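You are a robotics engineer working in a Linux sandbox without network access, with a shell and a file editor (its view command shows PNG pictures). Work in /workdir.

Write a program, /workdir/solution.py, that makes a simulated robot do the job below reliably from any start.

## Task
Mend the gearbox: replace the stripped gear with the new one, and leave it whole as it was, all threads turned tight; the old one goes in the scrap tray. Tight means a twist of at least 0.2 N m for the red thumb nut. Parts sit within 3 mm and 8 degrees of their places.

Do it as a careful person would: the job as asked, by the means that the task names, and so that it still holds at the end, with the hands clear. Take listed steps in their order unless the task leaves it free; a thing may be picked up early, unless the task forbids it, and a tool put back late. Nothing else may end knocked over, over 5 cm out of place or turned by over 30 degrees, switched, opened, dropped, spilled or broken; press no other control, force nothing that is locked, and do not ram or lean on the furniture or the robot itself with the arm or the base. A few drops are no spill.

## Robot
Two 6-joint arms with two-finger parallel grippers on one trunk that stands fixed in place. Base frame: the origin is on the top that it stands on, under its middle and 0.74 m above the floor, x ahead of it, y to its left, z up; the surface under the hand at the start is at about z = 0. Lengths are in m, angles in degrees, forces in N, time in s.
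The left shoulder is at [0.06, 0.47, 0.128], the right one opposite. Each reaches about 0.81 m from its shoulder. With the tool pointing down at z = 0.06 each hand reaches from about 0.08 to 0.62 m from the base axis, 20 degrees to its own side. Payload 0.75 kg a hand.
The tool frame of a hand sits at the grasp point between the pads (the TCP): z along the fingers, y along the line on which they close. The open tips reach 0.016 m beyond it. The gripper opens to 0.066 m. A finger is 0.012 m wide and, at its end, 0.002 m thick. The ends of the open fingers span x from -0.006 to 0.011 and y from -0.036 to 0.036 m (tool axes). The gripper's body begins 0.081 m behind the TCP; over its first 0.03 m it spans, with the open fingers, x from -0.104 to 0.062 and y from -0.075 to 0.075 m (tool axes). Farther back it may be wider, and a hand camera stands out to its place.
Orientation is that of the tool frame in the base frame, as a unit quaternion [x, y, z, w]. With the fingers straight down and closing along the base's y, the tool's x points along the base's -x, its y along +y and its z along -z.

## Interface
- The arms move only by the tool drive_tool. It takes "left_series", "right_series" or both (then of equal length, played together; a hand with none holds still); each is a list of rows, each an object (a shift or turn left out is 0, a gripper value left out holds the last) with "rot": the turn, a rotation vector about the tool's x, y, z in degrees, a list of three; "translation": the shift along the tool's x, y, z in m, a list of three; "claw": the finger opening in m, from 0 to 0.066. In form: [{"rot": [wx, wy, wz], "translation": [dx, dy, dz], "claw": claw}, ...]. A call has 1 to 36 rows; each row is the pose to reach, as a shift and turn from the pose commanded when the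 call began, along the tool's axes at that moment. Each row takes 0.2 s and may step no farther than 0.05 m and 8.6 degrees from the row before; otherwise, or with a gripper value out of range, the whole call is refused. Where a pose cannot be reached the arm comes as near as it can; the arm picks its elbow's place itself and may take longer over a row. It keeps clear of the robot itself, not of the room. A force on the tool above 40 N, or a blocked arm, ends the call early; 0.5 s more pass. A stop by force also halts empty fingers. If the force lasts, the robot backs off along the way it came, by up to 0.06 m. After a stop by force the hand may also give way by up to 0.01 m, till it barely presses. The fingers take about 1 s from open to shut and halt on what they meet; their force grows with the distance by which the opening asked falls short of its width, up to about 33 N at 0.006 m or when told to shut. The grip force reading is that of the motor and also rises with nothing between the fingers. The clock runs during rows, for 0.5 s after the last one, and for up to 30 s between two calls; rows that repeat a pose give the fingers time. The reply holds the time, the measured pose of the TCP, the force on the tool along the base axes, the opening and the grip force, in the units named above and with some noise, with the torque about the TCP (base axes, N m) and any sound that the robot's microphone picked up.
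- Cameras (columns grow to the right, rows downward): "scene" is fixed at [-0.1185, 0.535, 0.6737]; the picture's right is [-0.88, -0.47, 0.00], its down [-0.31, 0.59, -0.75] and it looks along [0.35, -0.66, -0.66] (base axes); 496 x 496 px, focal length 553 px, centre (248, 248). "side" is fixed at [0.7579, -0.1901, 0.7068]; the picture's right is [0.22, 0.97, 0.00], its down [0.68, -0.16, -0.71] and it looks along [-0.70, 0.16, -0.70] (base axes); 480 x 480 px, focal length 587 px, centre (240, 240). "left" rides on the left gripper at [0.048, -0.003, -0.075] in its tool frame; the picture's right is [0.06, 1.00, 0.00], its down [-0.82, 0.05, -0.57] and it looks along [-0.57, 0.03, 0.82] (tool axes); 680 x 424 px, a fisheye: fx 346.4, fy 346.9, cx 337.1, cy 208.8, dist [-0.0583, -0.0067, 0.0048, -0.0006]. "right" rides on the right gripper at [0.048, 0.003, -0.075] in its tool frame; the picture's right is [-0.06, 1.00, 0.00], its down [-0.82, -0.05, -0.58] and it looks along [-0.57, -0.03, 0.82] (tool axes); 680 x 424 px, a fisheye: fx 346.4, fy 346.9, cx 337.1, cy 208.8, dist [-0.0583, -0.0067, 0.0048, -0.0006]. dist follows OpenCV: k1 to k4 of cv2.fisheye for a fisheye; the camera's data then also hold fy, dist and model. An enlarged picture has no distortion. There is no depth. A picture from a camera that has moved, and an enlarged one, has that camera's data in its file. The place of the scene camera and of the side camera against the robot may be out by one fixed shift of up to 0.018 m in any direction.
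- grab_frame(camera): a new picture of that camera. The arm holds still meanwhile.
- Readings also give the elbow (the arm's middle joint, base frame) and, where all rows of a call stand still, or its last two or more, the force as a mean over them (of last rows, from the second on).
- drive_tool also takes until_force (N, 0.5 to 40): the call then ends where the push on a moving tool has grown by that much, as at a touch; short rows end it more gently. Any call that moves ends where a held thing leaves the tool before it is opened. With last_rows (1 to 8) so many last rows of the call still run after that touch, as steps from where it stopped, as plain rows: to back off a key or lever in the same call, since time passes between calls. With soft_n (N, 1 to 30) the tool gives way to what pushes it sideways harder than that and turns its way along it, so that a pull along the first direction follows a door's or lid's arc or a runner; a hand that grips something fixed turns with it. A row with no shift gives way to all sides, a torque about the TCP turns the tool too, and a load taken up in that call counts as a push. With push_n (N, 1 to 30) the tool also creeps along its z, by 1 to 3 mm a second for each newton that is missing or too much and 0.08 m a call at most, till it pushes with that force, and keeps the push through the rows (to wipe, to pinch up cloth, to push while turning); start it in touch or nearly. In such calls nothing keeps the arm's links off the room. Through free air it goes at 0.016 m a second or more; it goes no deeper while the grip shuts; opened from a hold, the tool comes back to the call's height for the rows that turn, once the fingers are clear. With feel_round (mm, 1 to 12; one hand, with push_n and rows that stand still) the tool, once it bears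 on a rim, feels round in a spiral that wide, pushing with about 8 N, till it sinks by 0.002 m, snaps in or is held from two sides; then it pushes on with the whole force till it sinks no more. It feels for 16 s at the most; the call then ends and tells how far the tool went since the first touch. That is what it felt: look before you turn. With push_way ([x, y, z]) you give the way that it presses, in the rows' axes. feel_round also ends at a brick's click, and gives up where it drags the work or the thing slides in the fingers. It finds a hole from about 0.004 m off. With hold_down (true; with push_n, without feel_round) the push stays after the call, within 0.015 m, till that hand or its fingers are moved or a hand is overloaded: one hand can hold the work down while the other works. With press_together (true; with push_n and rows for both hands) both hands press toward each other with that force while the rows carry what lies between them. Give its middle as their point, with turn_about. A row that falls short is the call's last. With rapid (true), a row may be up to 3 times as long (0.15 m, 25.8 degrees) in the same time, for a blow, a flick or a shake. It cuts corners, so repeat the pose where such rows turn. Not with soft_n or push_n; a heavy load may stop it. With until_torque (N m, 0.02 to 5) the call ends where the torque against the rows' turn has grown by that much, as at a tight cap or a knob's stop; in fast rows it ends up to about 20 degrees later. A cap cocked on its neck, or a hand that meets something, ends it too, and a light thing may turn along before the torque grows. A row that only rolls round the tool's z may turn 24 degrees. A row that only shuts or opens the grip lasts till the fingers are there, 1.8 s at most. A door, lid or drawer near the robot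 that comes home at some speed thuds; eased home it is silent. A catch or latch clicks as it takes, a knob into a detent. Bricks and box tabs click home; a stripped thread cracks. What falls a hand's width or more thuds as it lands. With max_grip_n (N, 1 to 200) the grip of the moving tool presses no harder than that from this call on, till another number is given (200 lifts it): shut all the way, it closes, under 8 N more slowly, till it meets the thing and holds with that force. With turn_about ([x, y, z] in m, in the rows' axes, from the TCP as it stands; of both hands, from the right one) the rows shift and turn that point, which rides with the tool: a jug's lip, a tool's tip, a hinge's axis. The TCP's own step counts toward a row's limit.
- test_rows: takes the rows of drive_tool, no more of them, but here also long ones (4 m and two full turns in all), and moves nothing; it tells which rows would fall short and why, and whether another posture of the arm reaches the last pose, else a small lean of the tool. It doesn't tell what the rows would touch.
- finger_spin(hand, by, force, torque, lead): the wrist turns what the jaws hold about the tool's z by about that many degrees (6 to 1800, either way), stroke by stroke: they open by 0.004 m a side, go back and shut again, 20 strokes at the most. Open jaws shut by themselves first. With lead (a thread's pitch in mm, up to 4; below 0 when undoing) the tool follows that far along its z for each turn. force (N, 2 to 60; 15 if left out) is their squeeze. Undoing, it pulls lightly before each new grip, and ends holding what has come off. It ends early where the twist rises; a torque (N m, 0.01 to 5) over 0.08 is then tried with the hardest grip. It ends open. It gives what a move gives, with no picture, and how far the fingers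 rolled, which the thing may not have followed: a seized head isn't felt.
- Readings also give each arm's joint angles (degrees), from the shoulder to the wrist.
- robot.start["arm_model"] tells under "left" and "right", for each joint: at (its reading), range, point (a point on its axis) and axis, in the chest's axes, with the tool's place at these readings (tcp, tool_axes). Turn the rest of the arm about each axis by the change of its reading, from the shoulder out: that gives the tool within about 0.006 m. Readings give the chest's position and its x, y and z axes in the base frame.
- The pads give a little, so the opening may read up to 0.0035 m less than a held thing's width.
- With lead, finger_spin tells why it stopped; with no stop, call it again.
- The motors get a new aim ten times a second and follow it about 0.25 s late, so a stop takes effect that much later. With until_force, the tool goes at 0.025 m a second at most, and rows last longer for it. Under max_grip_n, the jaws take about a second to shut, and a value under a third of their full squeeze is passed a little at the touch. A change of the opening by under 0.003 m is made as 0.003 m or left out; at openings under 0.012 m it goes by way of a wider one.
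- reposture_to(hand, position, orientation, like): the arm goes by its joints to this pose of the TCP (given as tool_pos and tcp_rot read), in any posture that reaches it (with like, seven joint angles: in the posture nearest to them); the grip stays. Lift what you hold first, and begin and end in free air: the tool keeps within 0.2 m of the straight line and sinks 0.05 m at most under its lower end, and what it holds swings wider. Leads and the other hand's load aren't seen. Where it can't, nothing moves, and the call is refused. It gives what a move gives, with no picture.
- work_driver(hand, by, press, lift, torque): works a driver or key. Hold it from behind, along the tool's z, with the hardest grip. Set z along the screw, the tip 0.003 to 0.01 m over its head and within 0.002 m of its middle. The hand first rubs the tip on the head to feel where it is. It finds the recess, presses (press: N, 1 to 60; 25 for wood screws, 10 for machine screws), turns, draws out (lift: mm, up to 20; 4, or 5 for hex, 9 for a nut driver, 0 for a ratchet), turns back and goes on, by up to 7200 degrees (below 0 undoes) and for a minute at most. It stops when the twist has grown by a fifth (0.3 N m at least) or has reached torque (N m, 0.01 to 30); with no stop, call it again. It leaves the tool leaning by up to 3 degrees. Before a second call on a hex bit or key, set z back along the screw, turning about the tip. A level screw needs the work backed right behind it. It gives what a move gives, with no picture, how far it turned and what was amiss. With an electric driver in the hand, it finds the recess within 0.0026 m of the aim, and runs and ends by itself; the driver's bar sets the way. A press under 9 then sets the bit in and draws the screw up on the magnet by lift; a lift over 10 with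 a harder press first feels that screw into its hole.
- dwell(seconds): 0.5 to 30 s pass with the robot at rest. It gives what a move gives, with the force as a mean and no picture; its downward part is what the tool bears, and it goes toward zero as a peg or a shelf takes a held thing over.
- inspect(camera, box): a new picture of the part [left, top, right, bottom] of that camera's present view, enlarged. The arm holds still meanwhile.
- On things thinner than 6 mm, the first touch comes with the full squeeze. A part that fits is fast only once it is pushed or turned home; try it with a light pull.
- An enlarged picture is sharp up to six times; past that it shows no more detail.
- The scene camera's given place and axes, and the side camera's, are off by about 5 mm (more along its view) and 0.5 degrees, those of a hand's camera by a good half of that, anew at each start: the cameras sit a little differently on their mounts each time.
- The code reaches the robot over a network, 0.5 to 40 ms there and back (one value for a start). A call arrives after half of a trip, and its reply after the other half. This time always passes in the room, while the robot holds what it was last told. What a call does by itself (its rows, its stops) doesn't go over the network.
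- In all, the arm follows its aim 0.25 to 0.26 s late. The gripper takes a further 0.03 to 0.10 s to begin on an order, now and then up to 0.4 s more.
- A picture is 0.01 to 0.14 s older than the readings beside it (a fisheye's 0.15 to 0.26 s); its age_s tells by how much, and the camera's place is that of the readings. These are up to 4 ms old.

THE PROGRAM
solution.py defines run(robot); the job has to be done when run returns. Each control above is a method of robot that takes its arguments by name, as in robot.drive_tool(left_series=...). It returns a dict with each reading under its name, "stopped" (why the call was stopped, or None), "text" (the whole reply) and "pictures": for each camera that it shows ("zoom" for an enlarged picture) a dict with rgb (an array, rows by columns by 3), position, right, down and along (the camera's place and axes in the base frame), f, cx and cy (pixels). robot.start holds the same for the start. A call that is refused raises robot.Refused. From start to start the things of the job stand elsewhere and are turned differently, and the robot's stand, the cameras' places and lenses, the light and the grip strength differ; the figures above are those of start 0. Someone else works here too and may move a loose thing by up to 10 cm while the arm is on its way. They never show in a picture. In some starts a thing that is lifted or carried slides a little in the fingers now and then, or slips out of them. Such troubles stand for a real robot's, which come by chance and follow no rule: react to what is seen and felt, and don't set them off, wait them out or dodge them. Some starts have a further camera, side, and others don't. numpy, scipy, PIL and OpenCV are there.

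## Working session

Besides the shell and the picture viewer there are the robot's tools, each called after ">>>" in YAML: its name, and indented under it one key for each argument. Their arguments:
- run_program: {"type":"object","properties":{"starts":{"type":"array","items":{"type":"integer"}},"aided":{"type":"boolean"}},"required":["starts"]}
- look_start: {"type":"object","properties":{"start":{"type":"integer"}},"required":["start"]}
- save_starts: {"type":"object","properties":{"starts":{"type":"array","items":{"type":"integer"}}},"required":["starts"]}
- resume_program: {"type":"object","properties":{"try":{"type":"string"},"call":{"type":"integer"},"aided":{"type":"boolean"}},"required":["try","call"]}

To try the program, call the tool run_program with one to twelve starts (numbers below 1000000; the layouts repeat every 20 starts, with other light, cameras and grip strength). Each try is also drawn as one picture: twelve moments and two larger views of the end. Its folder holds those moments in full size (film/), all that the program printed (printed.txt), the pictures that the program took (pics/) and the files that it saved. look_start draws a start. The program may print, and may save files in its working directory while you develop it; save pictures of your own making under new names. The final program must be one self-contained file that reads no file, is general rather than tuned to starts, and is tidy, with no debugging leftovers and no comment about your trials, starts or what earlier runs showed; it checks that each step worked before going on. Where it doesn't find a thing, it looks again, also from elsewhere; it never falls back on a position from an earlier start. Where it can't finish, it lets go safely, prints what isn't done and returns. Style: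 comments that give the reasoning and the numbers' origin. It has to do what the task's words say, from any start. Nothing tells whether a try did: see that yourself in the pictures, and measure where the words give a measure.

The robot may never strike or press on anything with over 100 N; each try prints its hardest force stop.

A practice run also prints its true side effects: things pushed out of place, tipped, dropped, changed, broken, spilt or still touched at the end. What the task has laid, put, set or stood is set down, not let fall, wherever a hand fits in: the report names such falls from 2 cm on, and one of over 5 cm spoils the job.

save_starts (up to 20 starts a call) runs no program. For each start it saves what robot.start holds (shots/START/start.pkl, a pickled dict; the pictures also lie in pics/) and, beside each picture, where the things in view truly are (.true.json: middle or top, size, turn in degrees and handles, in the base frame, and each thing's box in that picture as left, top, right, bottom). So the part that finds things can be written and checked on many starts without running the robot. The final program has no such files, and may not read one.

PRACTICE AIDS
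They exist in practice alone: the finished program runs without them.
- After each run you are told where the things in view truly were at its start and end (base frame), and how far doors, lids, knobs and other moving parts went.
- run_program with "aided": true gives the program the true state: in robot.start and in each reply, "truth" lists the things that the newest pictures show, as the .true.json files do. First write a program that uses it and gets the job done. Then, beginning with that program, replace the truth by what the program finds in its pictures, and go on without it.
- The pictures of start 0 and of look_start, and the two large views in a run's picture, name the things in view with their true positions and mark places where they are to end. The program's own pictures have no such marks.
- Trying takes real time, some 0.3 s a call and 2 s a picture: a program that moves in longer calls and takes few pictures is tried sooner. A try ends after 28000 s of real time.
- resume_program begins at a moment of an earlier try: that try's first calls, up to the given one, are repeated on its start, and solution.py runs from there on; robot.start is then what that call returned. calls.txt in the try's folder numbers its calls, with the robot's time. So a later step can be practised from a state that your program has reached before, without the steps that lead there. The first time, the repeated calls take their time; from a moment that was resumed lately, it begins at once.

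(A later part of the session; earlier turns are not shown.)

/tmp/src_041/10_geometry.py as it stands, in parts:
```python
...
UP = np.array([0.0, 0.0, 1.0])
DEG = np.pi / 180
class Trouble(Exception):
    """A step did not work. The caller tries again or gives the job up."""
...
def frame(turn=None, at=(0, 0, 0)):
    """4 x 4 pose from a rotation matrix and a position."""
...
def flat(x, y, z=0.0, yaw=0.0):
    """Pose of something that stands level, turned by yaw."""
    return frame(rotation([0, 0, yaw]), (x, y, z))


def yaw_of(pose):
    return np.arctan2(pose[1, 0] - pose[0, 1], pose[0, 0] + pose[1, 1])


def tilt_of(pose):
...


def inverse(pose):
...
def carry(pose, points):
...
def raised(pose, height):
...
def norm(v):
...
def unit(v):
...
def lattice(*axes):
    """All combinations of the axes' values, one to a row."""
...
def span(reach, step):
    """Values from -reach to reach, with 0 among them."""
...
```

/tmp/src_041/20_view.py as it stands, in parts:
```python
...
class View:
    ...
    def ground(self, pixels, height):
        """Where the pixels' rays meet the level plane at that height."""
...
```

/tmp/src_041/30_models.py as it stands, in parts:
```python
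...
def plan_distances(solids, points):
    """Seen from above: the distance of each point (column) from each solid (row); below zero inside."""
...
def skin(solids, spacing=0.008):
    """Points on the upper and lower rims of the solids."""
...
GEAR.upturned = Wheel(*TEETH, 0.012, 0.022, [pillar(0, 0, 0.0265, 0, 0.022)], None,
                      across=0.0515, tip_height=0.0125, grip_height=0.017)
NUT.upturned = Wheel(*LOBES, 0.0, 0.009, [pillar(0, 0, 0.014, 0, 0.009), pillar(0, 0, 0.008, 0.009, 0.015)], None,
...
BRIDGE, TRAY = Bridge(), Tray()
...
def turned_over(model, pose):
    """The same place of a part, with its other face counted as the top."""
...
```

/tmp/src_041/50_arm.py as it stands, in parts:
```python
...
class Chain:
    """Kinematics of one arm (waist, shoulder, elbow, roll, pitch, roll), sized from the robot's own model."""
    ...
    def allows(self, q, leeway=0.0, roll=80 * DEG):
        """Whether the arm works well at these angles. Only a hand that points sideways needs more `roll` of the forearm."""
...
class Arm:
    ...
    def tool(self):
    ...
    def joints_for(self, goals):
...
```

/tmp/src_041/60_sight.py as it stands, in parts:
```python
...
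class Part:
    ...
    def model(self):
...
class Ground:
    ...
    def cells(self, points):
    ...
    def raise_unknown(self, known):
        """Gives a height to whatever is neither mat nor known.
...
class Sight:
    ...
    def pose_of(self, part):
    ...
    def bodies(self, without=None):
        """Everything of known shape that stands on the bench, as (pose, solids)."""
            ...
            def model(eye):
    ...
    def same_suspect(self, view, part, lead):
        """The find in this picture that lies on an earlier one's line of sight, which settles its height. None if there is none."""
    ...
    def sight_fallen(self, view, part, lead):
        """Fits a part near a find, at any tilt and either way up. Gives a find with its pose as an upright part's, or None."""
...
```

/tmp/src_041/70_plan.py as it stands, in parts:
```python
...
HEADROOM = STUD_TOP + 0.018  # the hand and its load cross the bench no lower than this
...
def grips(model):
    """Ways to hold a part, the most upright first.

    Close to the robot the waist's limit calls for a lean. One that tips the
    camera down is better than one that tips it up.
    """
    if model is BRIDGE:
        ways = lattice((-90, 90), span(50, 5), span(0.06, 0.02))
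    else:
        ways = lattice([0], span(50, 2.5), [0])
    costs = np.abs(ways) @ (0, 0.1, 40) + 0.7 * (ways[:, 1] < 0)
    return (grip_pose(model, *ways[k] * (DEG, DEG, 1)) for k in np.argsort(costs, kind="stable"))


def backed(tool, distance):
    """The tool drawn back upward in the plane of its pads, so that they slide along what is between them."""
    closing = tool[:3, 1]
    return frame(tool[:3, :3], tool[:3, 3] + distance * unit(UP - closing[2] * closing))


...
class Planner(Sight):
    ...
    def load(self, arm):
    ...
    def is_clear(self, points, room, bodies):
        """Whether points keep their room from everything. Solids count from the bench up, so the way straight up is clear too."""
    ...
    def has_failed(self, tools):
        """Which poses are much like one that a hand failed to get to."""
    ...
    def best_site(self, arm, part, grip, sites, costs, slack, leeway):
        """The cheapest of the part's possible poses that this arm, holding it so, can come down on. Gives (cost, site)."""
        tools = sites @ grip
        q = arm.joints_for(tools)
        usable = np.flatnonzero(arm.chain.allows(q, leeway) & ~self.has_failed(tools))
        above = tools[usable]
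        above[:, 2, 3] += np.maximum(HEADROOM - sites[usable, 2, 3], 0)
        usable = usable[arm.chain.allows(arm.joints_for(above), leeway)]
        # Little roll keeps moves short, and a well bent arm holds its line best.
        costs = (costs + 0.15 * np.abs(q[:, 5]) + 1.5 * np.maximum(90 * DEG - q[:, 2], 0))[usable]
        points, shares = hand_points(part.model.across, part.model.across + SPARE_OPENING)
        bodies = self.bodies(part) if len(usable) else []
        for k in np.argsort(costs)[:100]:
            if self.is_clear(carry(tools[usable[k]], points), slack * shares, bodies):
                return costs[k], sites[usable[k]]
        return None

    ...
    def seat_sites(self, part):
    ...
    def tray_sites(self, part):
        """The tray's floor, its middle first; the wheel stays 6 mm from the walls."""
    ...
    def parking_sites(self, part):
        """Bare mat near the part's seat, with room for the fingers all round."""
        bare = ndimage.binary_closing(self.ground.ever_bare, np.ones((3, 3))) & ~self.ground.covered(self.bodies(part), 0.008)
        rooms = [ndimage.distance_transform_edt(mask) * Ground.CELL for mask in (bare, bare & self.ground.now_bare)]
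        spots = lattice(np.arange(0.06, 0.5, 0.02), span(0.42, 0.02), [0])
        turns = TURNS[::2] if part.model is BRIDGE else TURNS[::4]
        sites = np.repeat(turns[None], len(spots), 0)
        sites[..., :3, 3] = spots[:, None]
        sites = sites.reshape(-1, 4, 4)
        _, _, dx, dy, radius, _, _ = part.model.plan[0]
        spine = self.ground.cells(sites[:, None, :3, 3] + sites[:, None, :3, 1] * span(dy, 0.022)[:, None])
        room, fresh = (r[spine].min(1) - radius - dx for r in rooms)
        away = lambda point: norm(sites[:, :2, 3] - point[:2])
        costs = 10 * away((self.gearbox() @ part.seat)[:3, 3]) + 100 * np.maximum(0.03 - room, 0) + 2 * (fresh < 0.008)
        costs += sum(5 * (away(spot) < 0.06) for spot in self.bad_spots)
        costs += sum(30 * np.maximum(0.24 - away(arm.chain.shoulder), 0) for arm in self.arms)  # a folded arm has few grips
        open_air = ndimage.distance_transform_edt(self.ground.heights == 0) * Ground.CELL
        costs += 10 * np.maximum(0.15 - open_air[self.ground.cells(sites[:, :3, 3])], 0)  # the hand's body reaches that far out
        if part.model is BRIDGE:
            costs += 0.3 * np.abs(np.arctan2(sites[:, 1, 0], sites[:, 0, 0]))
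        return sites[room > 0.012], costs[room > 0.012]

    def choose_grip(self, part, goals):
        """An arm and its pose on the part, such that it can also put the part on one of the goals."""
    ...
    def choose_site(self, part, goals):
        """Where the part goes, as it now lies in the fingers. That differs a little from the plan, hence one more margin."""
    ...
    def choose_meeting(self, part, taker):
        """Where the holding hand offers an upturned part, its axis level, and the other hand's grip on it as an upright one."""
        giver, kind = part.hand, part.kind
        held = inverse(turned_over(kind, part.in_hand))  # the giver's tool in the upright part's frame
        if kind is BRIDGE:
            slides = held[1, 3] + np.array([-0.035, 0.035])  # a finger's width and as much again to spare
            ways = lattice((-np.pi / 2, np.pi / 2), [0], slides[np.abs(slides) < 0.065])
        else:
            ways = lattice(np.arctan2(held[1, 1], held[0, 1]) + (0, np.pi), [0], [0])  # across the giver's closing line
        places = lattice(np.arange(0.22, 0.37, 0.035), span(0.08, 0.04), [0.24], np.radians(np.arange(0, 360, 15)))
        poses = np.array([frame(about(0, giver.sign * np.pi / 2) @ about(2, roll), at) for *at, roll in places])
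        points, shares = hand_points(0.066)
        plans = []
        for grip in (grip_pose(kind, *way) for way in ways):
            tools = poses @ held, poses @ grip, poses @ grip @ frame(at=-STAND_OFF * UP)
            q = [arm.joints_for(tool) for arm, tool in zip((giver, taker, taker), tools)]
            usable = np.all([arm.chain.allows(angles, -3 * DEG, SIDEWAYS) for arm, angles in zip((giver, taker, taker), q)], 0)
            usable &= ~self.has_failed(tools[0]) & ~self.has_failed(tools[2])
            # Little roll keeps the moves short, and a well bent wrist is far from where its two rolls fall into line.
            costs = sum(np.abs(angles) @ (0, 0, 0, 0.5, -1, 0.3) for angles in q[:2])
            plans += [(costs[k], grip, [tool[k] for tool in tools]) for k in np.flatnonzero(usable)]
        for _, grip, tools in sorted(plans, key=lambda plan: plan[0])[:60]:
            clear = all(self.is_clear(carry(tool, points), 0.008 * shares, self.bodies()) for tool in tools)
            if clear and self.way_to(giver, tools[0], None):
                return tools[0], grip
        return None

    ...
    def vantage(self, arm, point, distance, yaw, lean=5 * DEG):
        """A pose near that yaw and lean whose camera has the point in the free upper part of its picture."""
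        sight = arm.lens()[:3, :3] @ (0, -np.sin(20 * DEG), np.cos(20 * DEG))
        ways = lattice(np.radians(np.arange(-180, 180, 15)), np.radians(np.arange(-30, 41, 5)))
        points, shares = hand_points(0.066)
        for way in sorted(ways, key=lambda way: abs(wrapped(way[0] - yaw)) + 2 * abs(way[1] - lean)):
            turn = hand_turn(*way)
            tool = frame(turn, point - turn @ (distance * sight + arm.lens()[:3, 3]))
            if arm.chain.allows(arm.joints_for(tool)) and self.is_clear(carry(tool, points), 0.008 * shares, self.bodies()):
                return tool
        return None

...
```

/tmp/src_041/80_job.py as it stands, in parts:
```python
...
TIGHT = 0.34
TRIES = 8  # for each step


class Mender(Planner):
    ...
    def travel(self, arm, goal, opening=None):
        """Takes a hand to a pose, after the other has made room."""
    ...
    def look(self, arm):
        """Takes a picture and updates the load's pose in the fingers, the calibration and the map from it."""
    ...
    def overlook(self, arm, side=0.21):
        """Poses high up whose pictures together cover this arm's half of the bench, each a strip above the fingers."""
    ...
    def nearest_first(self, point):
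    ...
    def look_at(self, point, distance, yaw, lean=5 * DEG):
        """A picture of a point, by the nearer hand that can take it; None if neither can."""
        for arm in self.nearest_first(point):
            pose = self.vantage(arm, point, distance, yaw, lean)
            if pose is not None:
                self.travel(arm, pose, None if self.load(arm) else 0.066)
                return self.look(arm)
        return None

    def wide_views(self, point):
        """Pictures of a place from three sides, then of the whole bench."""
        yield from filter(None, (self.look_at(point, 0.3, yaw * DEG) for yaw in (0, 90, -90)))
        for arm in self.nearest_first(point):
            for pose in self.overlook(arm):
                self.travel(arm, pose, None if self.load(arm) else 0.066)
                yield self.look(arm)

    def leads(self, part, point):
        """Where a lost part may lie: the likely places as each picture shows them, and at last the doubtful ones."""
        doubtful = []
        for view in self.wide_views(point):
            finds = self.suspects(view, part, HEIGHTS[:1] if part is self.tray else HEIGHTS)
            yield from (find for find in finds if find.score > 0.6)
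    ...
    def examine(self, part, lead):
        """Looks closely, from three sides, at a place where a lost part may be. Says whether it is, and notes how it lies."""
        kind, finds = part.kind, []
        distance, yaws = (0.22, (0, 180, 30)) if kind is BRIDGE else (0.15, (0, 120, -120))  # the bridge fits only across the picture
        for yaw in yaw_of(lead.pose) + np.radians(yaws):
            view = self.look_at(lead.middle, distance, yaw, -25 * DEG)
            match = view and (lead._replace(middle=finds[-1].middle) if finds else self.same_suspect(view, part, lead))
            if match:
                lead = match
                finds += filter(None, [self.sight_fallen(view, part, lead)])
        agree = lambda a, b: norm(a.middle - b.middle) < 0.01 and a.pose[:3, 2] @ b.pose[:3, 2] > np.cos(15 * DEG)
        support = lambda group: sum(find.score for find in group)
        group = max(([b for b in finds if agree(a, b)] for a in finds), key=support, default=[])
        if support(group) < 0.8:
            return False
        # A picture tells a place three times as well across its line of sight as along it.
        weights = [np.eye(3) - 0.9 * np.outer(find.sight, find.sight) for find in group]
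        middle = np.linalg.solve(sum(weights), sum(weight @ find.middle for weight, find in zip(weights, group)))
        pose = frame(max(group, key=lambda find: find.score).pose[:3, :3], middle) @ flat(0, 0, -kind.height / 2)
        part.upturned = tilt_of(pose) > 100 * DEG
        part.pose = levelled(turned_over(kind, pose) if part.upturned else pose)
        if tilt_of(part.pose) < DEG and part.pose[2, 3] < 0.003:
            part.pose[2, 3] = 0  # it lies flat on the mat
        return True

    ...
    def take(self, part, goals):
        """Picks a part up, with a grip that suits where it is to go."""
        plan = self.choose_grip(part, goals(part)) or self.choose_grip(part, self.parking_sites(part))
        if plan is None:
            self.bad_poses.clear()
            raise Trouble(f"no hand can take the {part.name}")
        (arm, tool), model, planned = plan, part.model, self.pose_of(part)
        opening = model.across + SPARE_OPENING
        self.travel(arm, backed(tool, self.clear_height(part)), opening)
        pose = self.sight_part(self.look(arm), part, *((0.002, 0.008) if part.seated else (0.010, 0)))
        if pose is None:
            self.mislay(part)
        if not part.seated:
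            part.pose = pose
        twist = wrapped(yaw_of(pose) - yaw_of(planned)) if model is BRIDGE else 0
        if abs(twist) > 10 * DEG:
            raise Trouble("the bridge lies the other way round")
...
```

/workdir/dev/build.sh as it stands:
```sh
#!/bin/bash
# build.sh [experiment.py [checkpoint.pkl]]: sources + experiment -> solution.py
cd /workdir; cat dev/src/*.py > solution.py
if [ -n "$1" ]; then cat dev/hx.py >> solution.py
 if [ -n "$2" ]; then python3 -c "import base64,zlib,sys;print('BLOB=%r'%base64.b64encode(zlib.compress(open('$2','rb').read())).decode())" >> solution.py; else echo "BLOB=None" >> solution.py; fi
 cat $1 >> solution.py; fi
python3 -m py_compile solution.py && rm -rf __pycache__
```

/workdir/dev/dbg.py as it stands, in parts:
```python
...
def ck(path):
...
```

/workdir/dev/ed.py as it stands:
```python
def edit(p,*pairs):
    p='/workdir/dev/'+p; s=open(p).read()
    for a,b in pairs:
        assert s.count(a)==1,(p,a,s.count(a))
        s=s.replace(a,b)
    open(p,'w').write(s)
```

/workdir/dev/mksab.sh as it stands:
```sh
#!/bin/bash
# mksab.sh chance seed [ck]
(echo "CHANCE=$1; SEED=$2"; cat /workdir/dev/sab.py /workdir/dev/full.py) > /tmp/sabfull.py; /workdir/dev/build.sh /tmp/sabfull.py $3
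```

```bash
cd /workdir/dev; python3 - <<'E'
from ed import edit
edit('src/30_models.py',
("across=0.0515, tip_height=0.0125","across=0.050, tip_height=0.0125"))
edit('src/70_plan.py',
('''def backed(tool, distance):
    """The tool drawn back upward in the plane of its pads, so that they slide along what is between them."""
    closing = tool[:3, 1]
    return frame(tool[:3, :3], tool[:3, 3] + distance * unit(UP - closing[2] * closing))
''','''def backed(tools, distance):
    """Tool poses drawn back upward in the plane of the pads, so that these slide along what is between them."""
    way, tools = UP - tools[..., 2:3, 1] * tools[..., :3, 1], tools.copy()
    tools[..., :3, 3] += distance * way / norm(way)[..., None]
    return tools
'''),
('''        above = tools[usable]
        above[:, 2, 3] += np.maximum(HEADROOM - sites[usable, 2, 3], 0)
''','''        above = backed(tools[usable], 0.035)
        above[:, 2, 3] += np.maximum(HEADROOM - 0.035 - sites[usable, 2, 3], 0)
'''),
('''        for _, grip, tools in sorted(plans, key=lambda plan: plan[0])[:60]:
            clear = all(self.is_clear(carry(tool, points), 0.008 * shares, self.bodies()) for tool in tools)
''','''        for _, grip, tools in sorted(plans, key=lambda plan: plan[0]):
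            clear = all(self.is_clear(carry(tool, points), 0.008 * shares, self.bodies()) for tool in tools)
'''),
('''            if arm.chain.allows(arm.joints_for(tool)) and self.is_clear(carry(tool, points), 0.008 * shares, self.bodies()):
                return tool
''','''            reached = arm.chain.allows(arm.joints_for(tool)) and not self.has_failed(tool)
            if reached and self.is_clear(carry(tool, points), 0.008 * shares, self.bodies()):
                return tool
'''))
edit('src/80_job.py',
('''        for arm in self.nearest_first(point):
            pose = self.vantage(arm, point, distance, yaw, lean)
            if pose is not None:
                self.travel(arm, pose, None if self.load(arm) else 0.066)
                return self.look(arm)
        return None

    def wide_views(self, point):
        """Pictures of a place from three sides, then of the whole bench."""
        yield from filter(None, (self.look_at(point, 0.3, yaw * DEG) for yaw in (0, 90, -90)))
        for arm in self.nearest_first(point):
            for pose in self.overlook(arm):
                self.travel(arm, pose, None if self.load(arm) else 0.066)
                yield self.look(arm)
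''','''        for arm in self.nearest_first(point):
            pose = self.vantage(arm, point, distance, yaw, lean)
            if pose is not None:
                return self.look_from(arm, pose)
        return None

    def look_from(self, arm, pose):
        """A picture from that pose, or None if the hand does not get there: a search goes on without it."""
        try:
            self.travel(arm, pose, None if self.load(arm) else 0.066)
            return self.look(arm)
        except Trouble as trouble:
            print(f"Trouble: {trouble}.")
            return None

    def wide_views(self, point):
        """Pictures of a place from three sides, then of the whole bench."""
        yield from filter(None, (self.look_at(point, 0.3, yaw * DEG) for yaw in (0, 90, -90)))
        yield from filter(None, (self.look_from(arm, pose) for arm in self.nearest_first(point) for pose in self.overlook(arm)))
'''),
('''        distance, yaws = (0.22, (0, 180, 30)) if kind is BRIDGE else (0.15, (0, 120, -120))  # the bridge fits only across the picture
        for yaw in yaw_of(lead.pose) + np.radians(yaws):
            view = self.look_at(lead.middle, distance, yaw, -25 * DEG)
            match = view and (lead._replace(middle=finds[-1].middle) if finds else self.same_suspect(view, part, lead))
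            if match:
                lead = match
                finds += filter(None, [self.sight_fallen(view, part, lead)])
''','''        distance, sides = (0.22, (0, 180, 30)) if kind is BRIDGE else (0.15, (0, 120, -120))  # the bridge fits only across the picture
        yaws = list(yaw_of(lead.pose) + np.radians(sides))
        while yaws:
            yaw = yaws.pop(0)
            view = self.look_at(lead.middle, distance, yaw, -25 * DEG)
            match = view and (lead._replace(middle=finds[-1].middle) if finds else self.same_suspect(view, part, lead))
            lead, find = match or lead, match and self.sight_fallen(view, part, match)
            if find:
                if not finds and find.score < SURE:
                    yaws += [yaw + 30 * DEG, yaw - 30 * DEG]  # a wheel on edge shows its face to one side only
                finds.append(find)
'''),
("        if support(group) < 0.8:\n","        if support(group) < SURE:\n"),
("TRIES = 8  # for each step\n","TRIES = 8  # for each step\nSURE = 0.8  # a fallen part counts as found when the shares of its outline that pictures show add up to this\n"),
('''            self.bad_poses.clear()
            raise Trouble(f"no hand can take the {part.name}")
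''','''            self.bad_poses.clear()
            if tilt_of(self.pose_of(part)) > 60 * DEG:  # on edge, it may be easier to get at from its other face
                part.pose, part.upturned = turned_over(part.kind, part.pose), not part.upturned
            raise Trouble(f"no hand can take the {part.name}")
'''))
E
cd /workdir; export OMP_NUM_THREADS=1 OPENBLAS_NUM_THREADS=1; (timeout 550 python3 dev/plan.py $(head -14 /tmp/l) > /tmp/p1 2>&1 &  timeout 550 python3 dev/plan.py $(tail -14 /tmp/l) > /tmp/p2 2>&1; wait); cat /tmp/p1 /tmp/p2
```

```text
030_start22 Sl0/180 firl0 Sr0/180 secr0 brir0 outr0 midr0 strl0 newr0 midr0 outr0 brir0 firl0 secr0
030_start23 Sl0/180 firl0 Sr0/180 secr0 bril0 outr0 midl0 strl0 newr7 midl0 outr0 bril0 firl0 secr0
030_start24 Sl0/180 firl0 Sr0/180 secr0 bril0 outr0 midl0 strl0 newr2 midr0 outr0 bril0 firl0 secr0
030_start27 Sl10/90 firl7 Sr0/180 secr0 brir10 outr2 midr7 strl25 newr20 midr7 outr2 brir10 firl7 secr0
030_start28 Sl10/105 firl7 Sr2/135 secr2 brir15 outr5 midr10 strl25 newr43 midr10 outr5 brir15 firl7 secr2
031_start21 Sl0/180 firl0 Sr15/120 secr7 bril6 outl7 midl5 strl2 newl35 midl5 outl7 bril5 firl0 secr7
031_start29 Sr0/180 firl0 Sr0/180 secr0 brir0 outr0 midr0 strl0 newr2 midr0 outr0 brir0 firl0 secr0
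031_start30 Sl0/180 firl0 Sr0/180 secr0 brir0 outr0 midr0 strl3 newr0 midr0 outr0 brir0 firl0 secr0
031_start35 Sl0/180 firl0 Sr0/180 secr0 bril0 outl0 midl0 strl0 newr15 midl0 outl0 bril0 firl0 secr0
031_start36 Sl0/180 firl0 Sr0/180 secr0 brir0 outr0 midl0 strl0 newr7 midl0 outr0 brir0 firl0 secr0
033_start20 Sl0/180 firl0 Sr0/180 secr0 brir0 outr0 midr0 strl0 newr0 midr0 outr0 brir0 firl0 secr0
033_start25 Sl0/180 firl0 Sr0/180 secr0 brir0 outr0 midl0 strl0 newr0 midl0 outr0 brir0 firl0 secr0
033_start26 Sl0/180 firl0 Sr0/180 secr0 bril0 outr0 midr0 strl0 newr0 midr0 outr0 bril0 firl0 secr0
033_start32 Sr27/75 firl22 Sr15/98 secr10 brir35 outr13 midl33 strr20 newr20 midl33 outr13 brir35 firl22 secr10
033_start33 Sl0/180 firl0 Sr0/180 secr0 brir0 outr0 midr0 strl5 newr0 midr0 outr0 brir0 firl0 secr0
033_start34 Sl10/120 firl5 Sr0/180 secr0 brir10 outr2 midr7 strl13 newr20 midr7 outr2 brir10 firl5 secr0
033_start37 Sl0/180 firl0 Sr0/180 secr0 brir0 outr0 midr0 strl0 newr0 midr0 outr0 brir0 firl0 secr0
033_start38 Sl0/180 firl0 Sr0/180 secr0 brir0 outr0 midl0 strl0 newr0 midl0 outr0 brir0 firl0 secr0
033_start39 Sr0/180 firl0 Sr0/180 secr0 brir0 outr0 midr5 strl0 newr0 midr5 outr0 brir0 firl0 secr0
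033_start41 Sl0/180 firl0 Sr15/120 secr7 bril6 outl7 midl5 strl2 newl38 midl5 outl7 bril5 firl0 secr7
035_start42 Sl0/180 firl0 Sr0/180 secr0 brir0 outr0 midr0 strl0 newr0 midr0 outr0 brir0 firl0 secr0
035_start43 Sl0/180 firl0 Sr0/180 secr0 bril0 outr0 midl0 strl0 newr7 midl0 outr0 bril0 firl0 secr0
035_start47 Sl10/90 firl7 Sr0/180 secr0 brir10 outr2 midr7 strl25 newr20 midr7 outr2 brir10 firl7 secr0
035_start48 Sl10/105 firl7 Sr2/135 secr2 brir15 outr5 midr10 strl25 newr43 midr10 outr5 brir15 firl7 secr2
035_start51 Sl15/98 firl10 Sr2/135 secr2 brir15 outr5 midr10 strl20 newr20 midr10 outr5 brir15 firl10 secr2
035_start52 Sr33/90 firl22 Sr20/120 secr10 brir30 outr13 midr33 strr20 newr20 midr22 outr13 brir30 firl22 secr10
035_start54 Sl10/120 firl5 Sr0/180 secr0 brir10 outr2 midr7 strl20 newr20 midr7 outr2 brir10 firl5 secr0
035_start58 Sl0/180 firl0 Sr0/180 secr0 brir0 outr0 midl0 strl0 newr0 midl0 outr0 brir0 firl0 secr0
```

```bash
cd /workdir; cat > dev/moved.py <<'E'
exec(open('/workdir/dev/dbg.py').read())
def lean(t): return round(np.degrees(np.arccos(-t[2,2])))
def sim(path):
    M=ck(path); out=[]
    for a in M.arms: a.chain.high[2]=Chain.ELBOW_LIMIT; a.width=0.04
    M.ground.heights[:]=0; M.ground.raise_unknown([(pose, TRAY.plan if list(solids)==list(TRAY.solids) else solids) for pose, solids in M.bodies()])
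    def move(part,goals):
        plan=M.choose_grip(part,goals(part))
        arm,tool=plan; pose=M.pose_of(part)
        arm.q=arm.joints_for(raised(tool,0.03)); part.in_hand=inverse(tool)@pose; part.hand=arm; part.seated=False
        site=M.choose_site(part,goals(part))
        part.hand=None; part.seated=goals==M.seat_sites; part.pose=flat(*site[:3,3],yaw_of(site))
    def probe(part):
        home=part.pose.copy(); s=''
        for a in np.arange(0,360,45)*DEG:
            part.pose=flat(0.1*np.cos(a),0.1*np.sin(a))@home
            pts=carry(part.pose,skin(part.model.plan))
            if any(plan_distances(so,carry(inverse(po),pts)).min()<0.008 for po,so in M.bodies(part)) or M.ground.heights[M.ground.cells(pts)].max()>0: s+='.'; continue
            if part is M.tray: ok=M.choose_grip(M.old,M.tray_sites(M.old)); s+='o' if ok else 'X'
            else: s+='o' if M.choose_grip(part,M.seat_sites(part)) else 'p' if M.choose_grip(part,M.parking_sites(part)) else 'X'
        part.pose=home; out.append('%s(%d,%d)%s'%(part.name[:3],home[0,3]*100,home[1,3]*100,s))
    for n in M.nuts: move(n,M.parking_sites)
    for p in (M.bridge,M.output,M.middle): move(p,M.parking_sites)
    probe(M.tray); move(M.old,M.tray_sites)
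    for p in (M.new,M.middle,M.output,M.bridge,*M.nuts): probe(p); move(p,M.seat_sites)
    print(path.split('/')[1][4:],' '.join(out),flush=True)
for p in sys.argv[1:]: sim(p)
E
python3 - <<'E'
seen={}
for l in open('/tmp/l'):
    l=l.strip(); seen[int(l.split('start')[1].split('/')[0])%20]=l
open('/tmp/l20','w').write('\n'.join(seen[k] for k in sorted(seen))+'\n'); print(len(seen))
E
export OMP_NUM_THREADS=1 OPENBLAS_NUM_THREADS=1; (timeout 570 python3 dev/moved.py $(head -10 /tmp/l20) > /tmp/p1 2>&1 &  timeout 570 python3 dev/moved.py $(tail -10 /tmp/l20) > /tmp/p2 2>&1; wait); cat /tmp/p1 /tmp/p2
```

```text
20
start20 scr(23,20)ooooo... new(27,-28)....oo.o mid(28,-38)oooo..oo out(12,-26)...oo..o bri(16,-10)...X.Xo. fir(16,10)o..oooo. sec(20,-24)o..ooooo
start41 scr(9,27)o....o.. new(8,-12)....pppo mid(38,40)oo.o...o out(38,30)ooo...oo bri(30,30)ooo..... fir(22,28)ooo....o sec(16,-14)o...oooo
start42 scr(21,21)ooooo... new(31,-24).......o mid(30,-40)oo..oooo out(26,-32)ooo...oo bri(12,-24)...oX..o fir(16,12)o..ooo.. sec(20,-24)o..ooooo
start43 scr(27,25).oo..... new(25,-15)o....ooo mid(16,8)....oo.. out(16,-14)o..ooooo bri(14,24)....Xo.. fir(16,14)..ooooo. sec(16,-6)..oooooo
start24 scr(32,21)..oo.... new(29,-18)o....ooo mid(20,0)....oo.. out(20,-16)o..ooooo bri(16,14)..ooo... fir(20,8).oooooo. sec(20,-8)..oooooo
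start25 scr(26,24).oo..... new(29,-24)........ mid(14,20)..oooo.. out(38,-28)o.....oo bri(26,-32)oo..o.oo fir(18,12)o.ooooo. sec(16,-20)o.oooooo
start26 scr(21,29).....o.. new(25,-25).....ooo mid(30,-18).....oo. out(12,-26)o.ooo..o bri(34,28)ooo..... fir(14,18)o..ooo.. sec(18,-18)o..ooooo
start47 scr(13,15)..ooo... new(8,-31)..ooo... mid(18,-32)........ out(22,-24).....o.. bri(30,-42)o..o.... fir(24,24)oooo..oo sec(14,-24)o..ooooo
start48 scr(16,24)oo..o..o new(2,-9)....XXo. mid(16,-32)........ out(20,-24).....o.. bri(30,-42)X..o.... fir(12,12)o..ooo.. sec(12,-24)o..ooooo
start29 scr(17,17)oooooo.. new(18,-32)........ mid(44,-42).....ooo out(36,-42)o.....oo bri(28,-38).....ooo fir(28,8).oo.o... sec(12,-26)o.ooo..o
start30 scr(31,22)ooooo... new(39,-21)......oo mid(20,-22)....ooo. out(30,-24)o...oooo bri(20,-4)...ooo.. fir(26,10)o..oooo. sec(24,-14)..oooooo
start51 scr(9,23)oo..oo.. new(18,-27)........ mid(8,-28)o..oo... out(34,-36)ooo...oo bri(26,-34)o.....oo fir(12,12)oo..oX.. sec(12,-22)o..ooooo
start52 scr(18,13).oooo... new(12,-25)....o... mid(42,-42).....oo. out(34,-42)......oo bri(22,-42)........ fir(8,10)..ooX... sec(20,-28)....o.o.
start33 scr(28,20)ooooo... new(32,-24)o....ooo mid(26,-8)........ out(22,-22)o...oooo bri(18,-8)...ooo.. fir(24,6)...oooo. sec(24,-14)..oooooo
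start54 scr(16,25)oo..oo.. new(22,-27)........ mid(28,-22).....o.. out(42,-42)....oo.. bri(28,-36)o..o...o fir(22,12).o..o..o sec(14,-24)o..ooooo
start35 scr(21,33)........ new(32,-24)oooooooo mid(14,20)...ooo.. out(18,6)...ooo.. bri(34,34).oo..... fir(20,14).o.oooo. sec(20,-4)..oooooo
start36 scr(26,30)ooo....o new(13,-6)..o..... mid(16,22)..oooo.. out(30,-20)......oo bri(14,-20)...ooXoo fir(16,14)..ooooo. sec(22,-18)o..ooooo
start37 scr(23,30).o.....o new(31,-23)o......o mid(26,-32)oo....oo out(22,-22)o......o bri(12,-24)...oX..o fir(16,18)o..ooo.. sec(16,-18)o..ooooo
start58 scr(27,25).ooo.... new(21,-15)........ mid(12,24)...oooo. out(26,-28)oo...ooo bri(14,-20)..o.X..o fir(18,18)...oooo. sec(28,-20)o...oooo
start39 scr(25,14)ooo.o... new(23,-30)........ mid(16,-32)........ out(30,-34)...oo... bri(30,-42)...o..oo fir(14,18).oooooo. sec(12,-26)o.ooo..o
```

```bash
cd /workdir; export OMP_NUM_THREADS=1 OPENBLAS_NUM_THREADS=1; cat > /tmp/a.py <<'E'
exec(open('/workdir/dev/dbg.py').read())
M=ck('runs/041_start101/ck_01.pkl')
p=M.new
for x in np.arange(-0.05,0.08,0.02):
    s=''
    for y in np.arange(-0.34,-0.06,0.04):
        p.pose=flat(x,y)
        g=M.choose_grip(p,M.parking_sites(p))
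        v=[M.vantage(M.arms[1],np.array([x,y,0.005]),0.15,yaw*DEG,-25*DEG) is not None for yaw in (0,)]
        s+=' %s%s'%('%2d'%np.degrees(np.arccos(-g[1][2,2])) if g else '--','v' if v[0] else '.')
    print('%.2f'%x,s,flush=True)
E
timeout 570 python3 /tmp/a.py
```

```text
-0.05  --. --v 49v --v --. --. --. --.
-0.03  --. 47v 44v 47v 49v --v --. --.
-0.01  49. 42v 37v 40v 42v 47v 49v --.
0.01  49v 35v 29v 32v 37v 40v 44v --.
0.03  --v 27v 24v 27v 29v 35v 37v 40.
0.05  --v 19v 17v 22v 24v 27v 29v 35v
0.07  49v 14v 12v 14v 19v 22v 24v 42v
```

```bash
cd /workdir/dev; python3 - <<'E'
from ed import edit
edit('src/70_plan.py',
("ways = lattice([0], span(50, 2.5), [0])","ways = lattice([0], span(60, 2.5), [0])"),
("np.radians(np.arange(-30, 41, 5)))","np.radians(span(40, 5)))"),
('''        costs += sum(30 * np.maximum(0.24 - away(arm.chain.shoulder), 0) for arm in self.arms)  # a folded arm has few grips
''','''        # An arm has few grips where it is folded up, and near the line of the shoulders, where the waist ends.
        costs += sum(30 * np.maximum(0.24 - away(arm.chain.shoulder), 0) for arm in self.arms)
        costs += 25 * np.maximum(0.2 - sites[:, 0, 3], 0)
'''))
E
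cd /workdir; export OMP_NUM_THREADS=1 OPENBLAS_NUM_THREADS=1; (timeout 570 python3 dev/moved.py $(head -10 /tmp/l20) > /tmp/p1 2>&1 &  timeout 570 python3 dev/moved.py $(tail -10 /tmp/l20) > /tmp/p2 2>&1; wait); cat /tmp/p1 /tmp/p2
```

```text
start20 scr(23,20)o.ooo... new(27,-28).......o mid(20,-32)oo.oo... out(28,-38)oooo..oo bri(16,-10)..oX.Xo. fir(34,24)oooo..oo sec(20,-24)o..ooooo
start41 scr(9,27)o....o.. new(8,-12)....pppo mid(38,40)oo.o...o out(38,30)ooo...oo bri(30,30)ooo..... fir(22,28)ooo....o sec(20,-14)....oooo
start42 scr(21,21)ooooo... new(31,-24).......o mid(40,-38)oo....oo out(30,-42)oo...ooo bri(24,-32)o...o..o fir(28,12).o..o..o sec(20,-24)o..ooooo
start43 scr(27,25)..o..... new(25,-15)o......o mid(14,22)..oooo.. out(22,-24)oo.ooooo bri(38,38)o.oo.... fir(16,14)..ooooo. sec(18,-12)o.oooooo
start24 scr(32,21)..o..... new(29,-18)o....ooo mid(20,0)...ooo.. out(20,-16)o..ooooo bri(20,24)..o.oo.. fir(20,8).oooooo. sec(20,-8)..oooooo
start25 scr(26,24).oo.o... new(29,-24)........ mid(30,-42)oo...ooo out(38,-28)o.....oo bri(24,-32)o...o..o fir(20,12)o..ooo.. sec(20,-24)o..ooooo
start26 scr(21,29).....o.. new(25,-25)....oooo mid(42,30)ooo...oo out(30,-18).....oo. bri(34,28)ooo..... fir(28,18)oo..o... sec(20,-20)o..ooooo
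start47 scr(13,15)..ooo... new(8,-31)...oo... mid(12,-24)...ooo.. out(24,-30)....o... bri(30,-42)o..o.... fir(24,24)oooo..oo sec(20,-24)....oooo
start48 scr(16,24)oo..oo.o new(2,-9)....Xpo. mid(22,-30)........ out(12,-24)...ooo.o bri(30,-42)X..o.... fir(22,14)oo..o... sec(20,-24)....ooo.
start29 scr(17,17)oooooo.. new(18,-32)........ mid(12,-26)..ooo..o out(38,-42)o.....oo bri(30,-42).....oo. fir(28,8).oo.o... sec(26,-28).o..oooo
start30 scr(31,22)ooooo... new(39,-21)......oo mid(20,-22)....ooo. out(30,-24)o...oooo bri(20,-4)...ooo.. fir(26,10)o..oooo. sec(24,-14)..oooooo
start51 scr(9,23).o..oo.. new(18,-27)....o... mid(26,-24)....oo.. out(26,-40)...o..o. bri(34,-36)X....... fir(20,14).oo....o sec(26,-32)oooooooo
start52 scr(18,13).oooo... new(12,-25)....o... mid(42,-42).....oo. out(34,-42)......oo bri(22,-42)........ fir(28,24)ooooo.oo sec(20,-28)....o.o.
start33 scr(28,20)ooooo... new(32,-24)o....oo. mid(40,-30)oo.ooooo out(22,-22)o...oooo bri(20,-8)...ooo.. fir(24,6)...oooo. sec(24,-14)..oooooo
start54 scr(16,25)oo..oo.. new(22,-27)........ mid(28,-22).....o.. out(42,-42)....oo.. bri(28,-36)o..o...o fir(22,12).o..o..o sec(14,-24)o..ooooo
start35 scr(21,33).....o.. new(32,-24)ooo.oooo mid(18,6)...ooo.. out(26,-14)o...oooo bri(34,34).oo..... fir(20,14).o.oooo. sec(20,-4)..oooooo
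start36 scr(26,30)ooo..... new(13,-6)..o..oo. mid(36,20)ooo.o... out(28,-32)o...oooo bri(26,-24)....ooo. fir(20,18)o..ooo.. sec(22,-18)o..ooooo
start37 scr(23,30).o...oo. new(31,-23)o....... mid(26,-18)o......o out(38,-30)oooo.ooo bri(20,-28)o..oo.oo fir(26,18).o..o..o sec(20,-20)o..ooooo
start58 scr(27,25).ooo.... new(21,-15)...oo... mid(36,-34)oo...ooo out(36,-22)......oo bri(22,-26)...ooooo fir(20,18)...ooo.. sec(28,-20)o...oooo
start39 scr(25,14)..ooo... new(23,-30)........ mid(10,-24)..oooo.. out(30,-34)...oo... bri(30,-42)...o..oo fir(38,20)oooo..oo sec(16,-28)o..oo..o
```

```bash
cd /workdir/dev; ./mksab.sh 0.35 7
```

```text
(no output)
```

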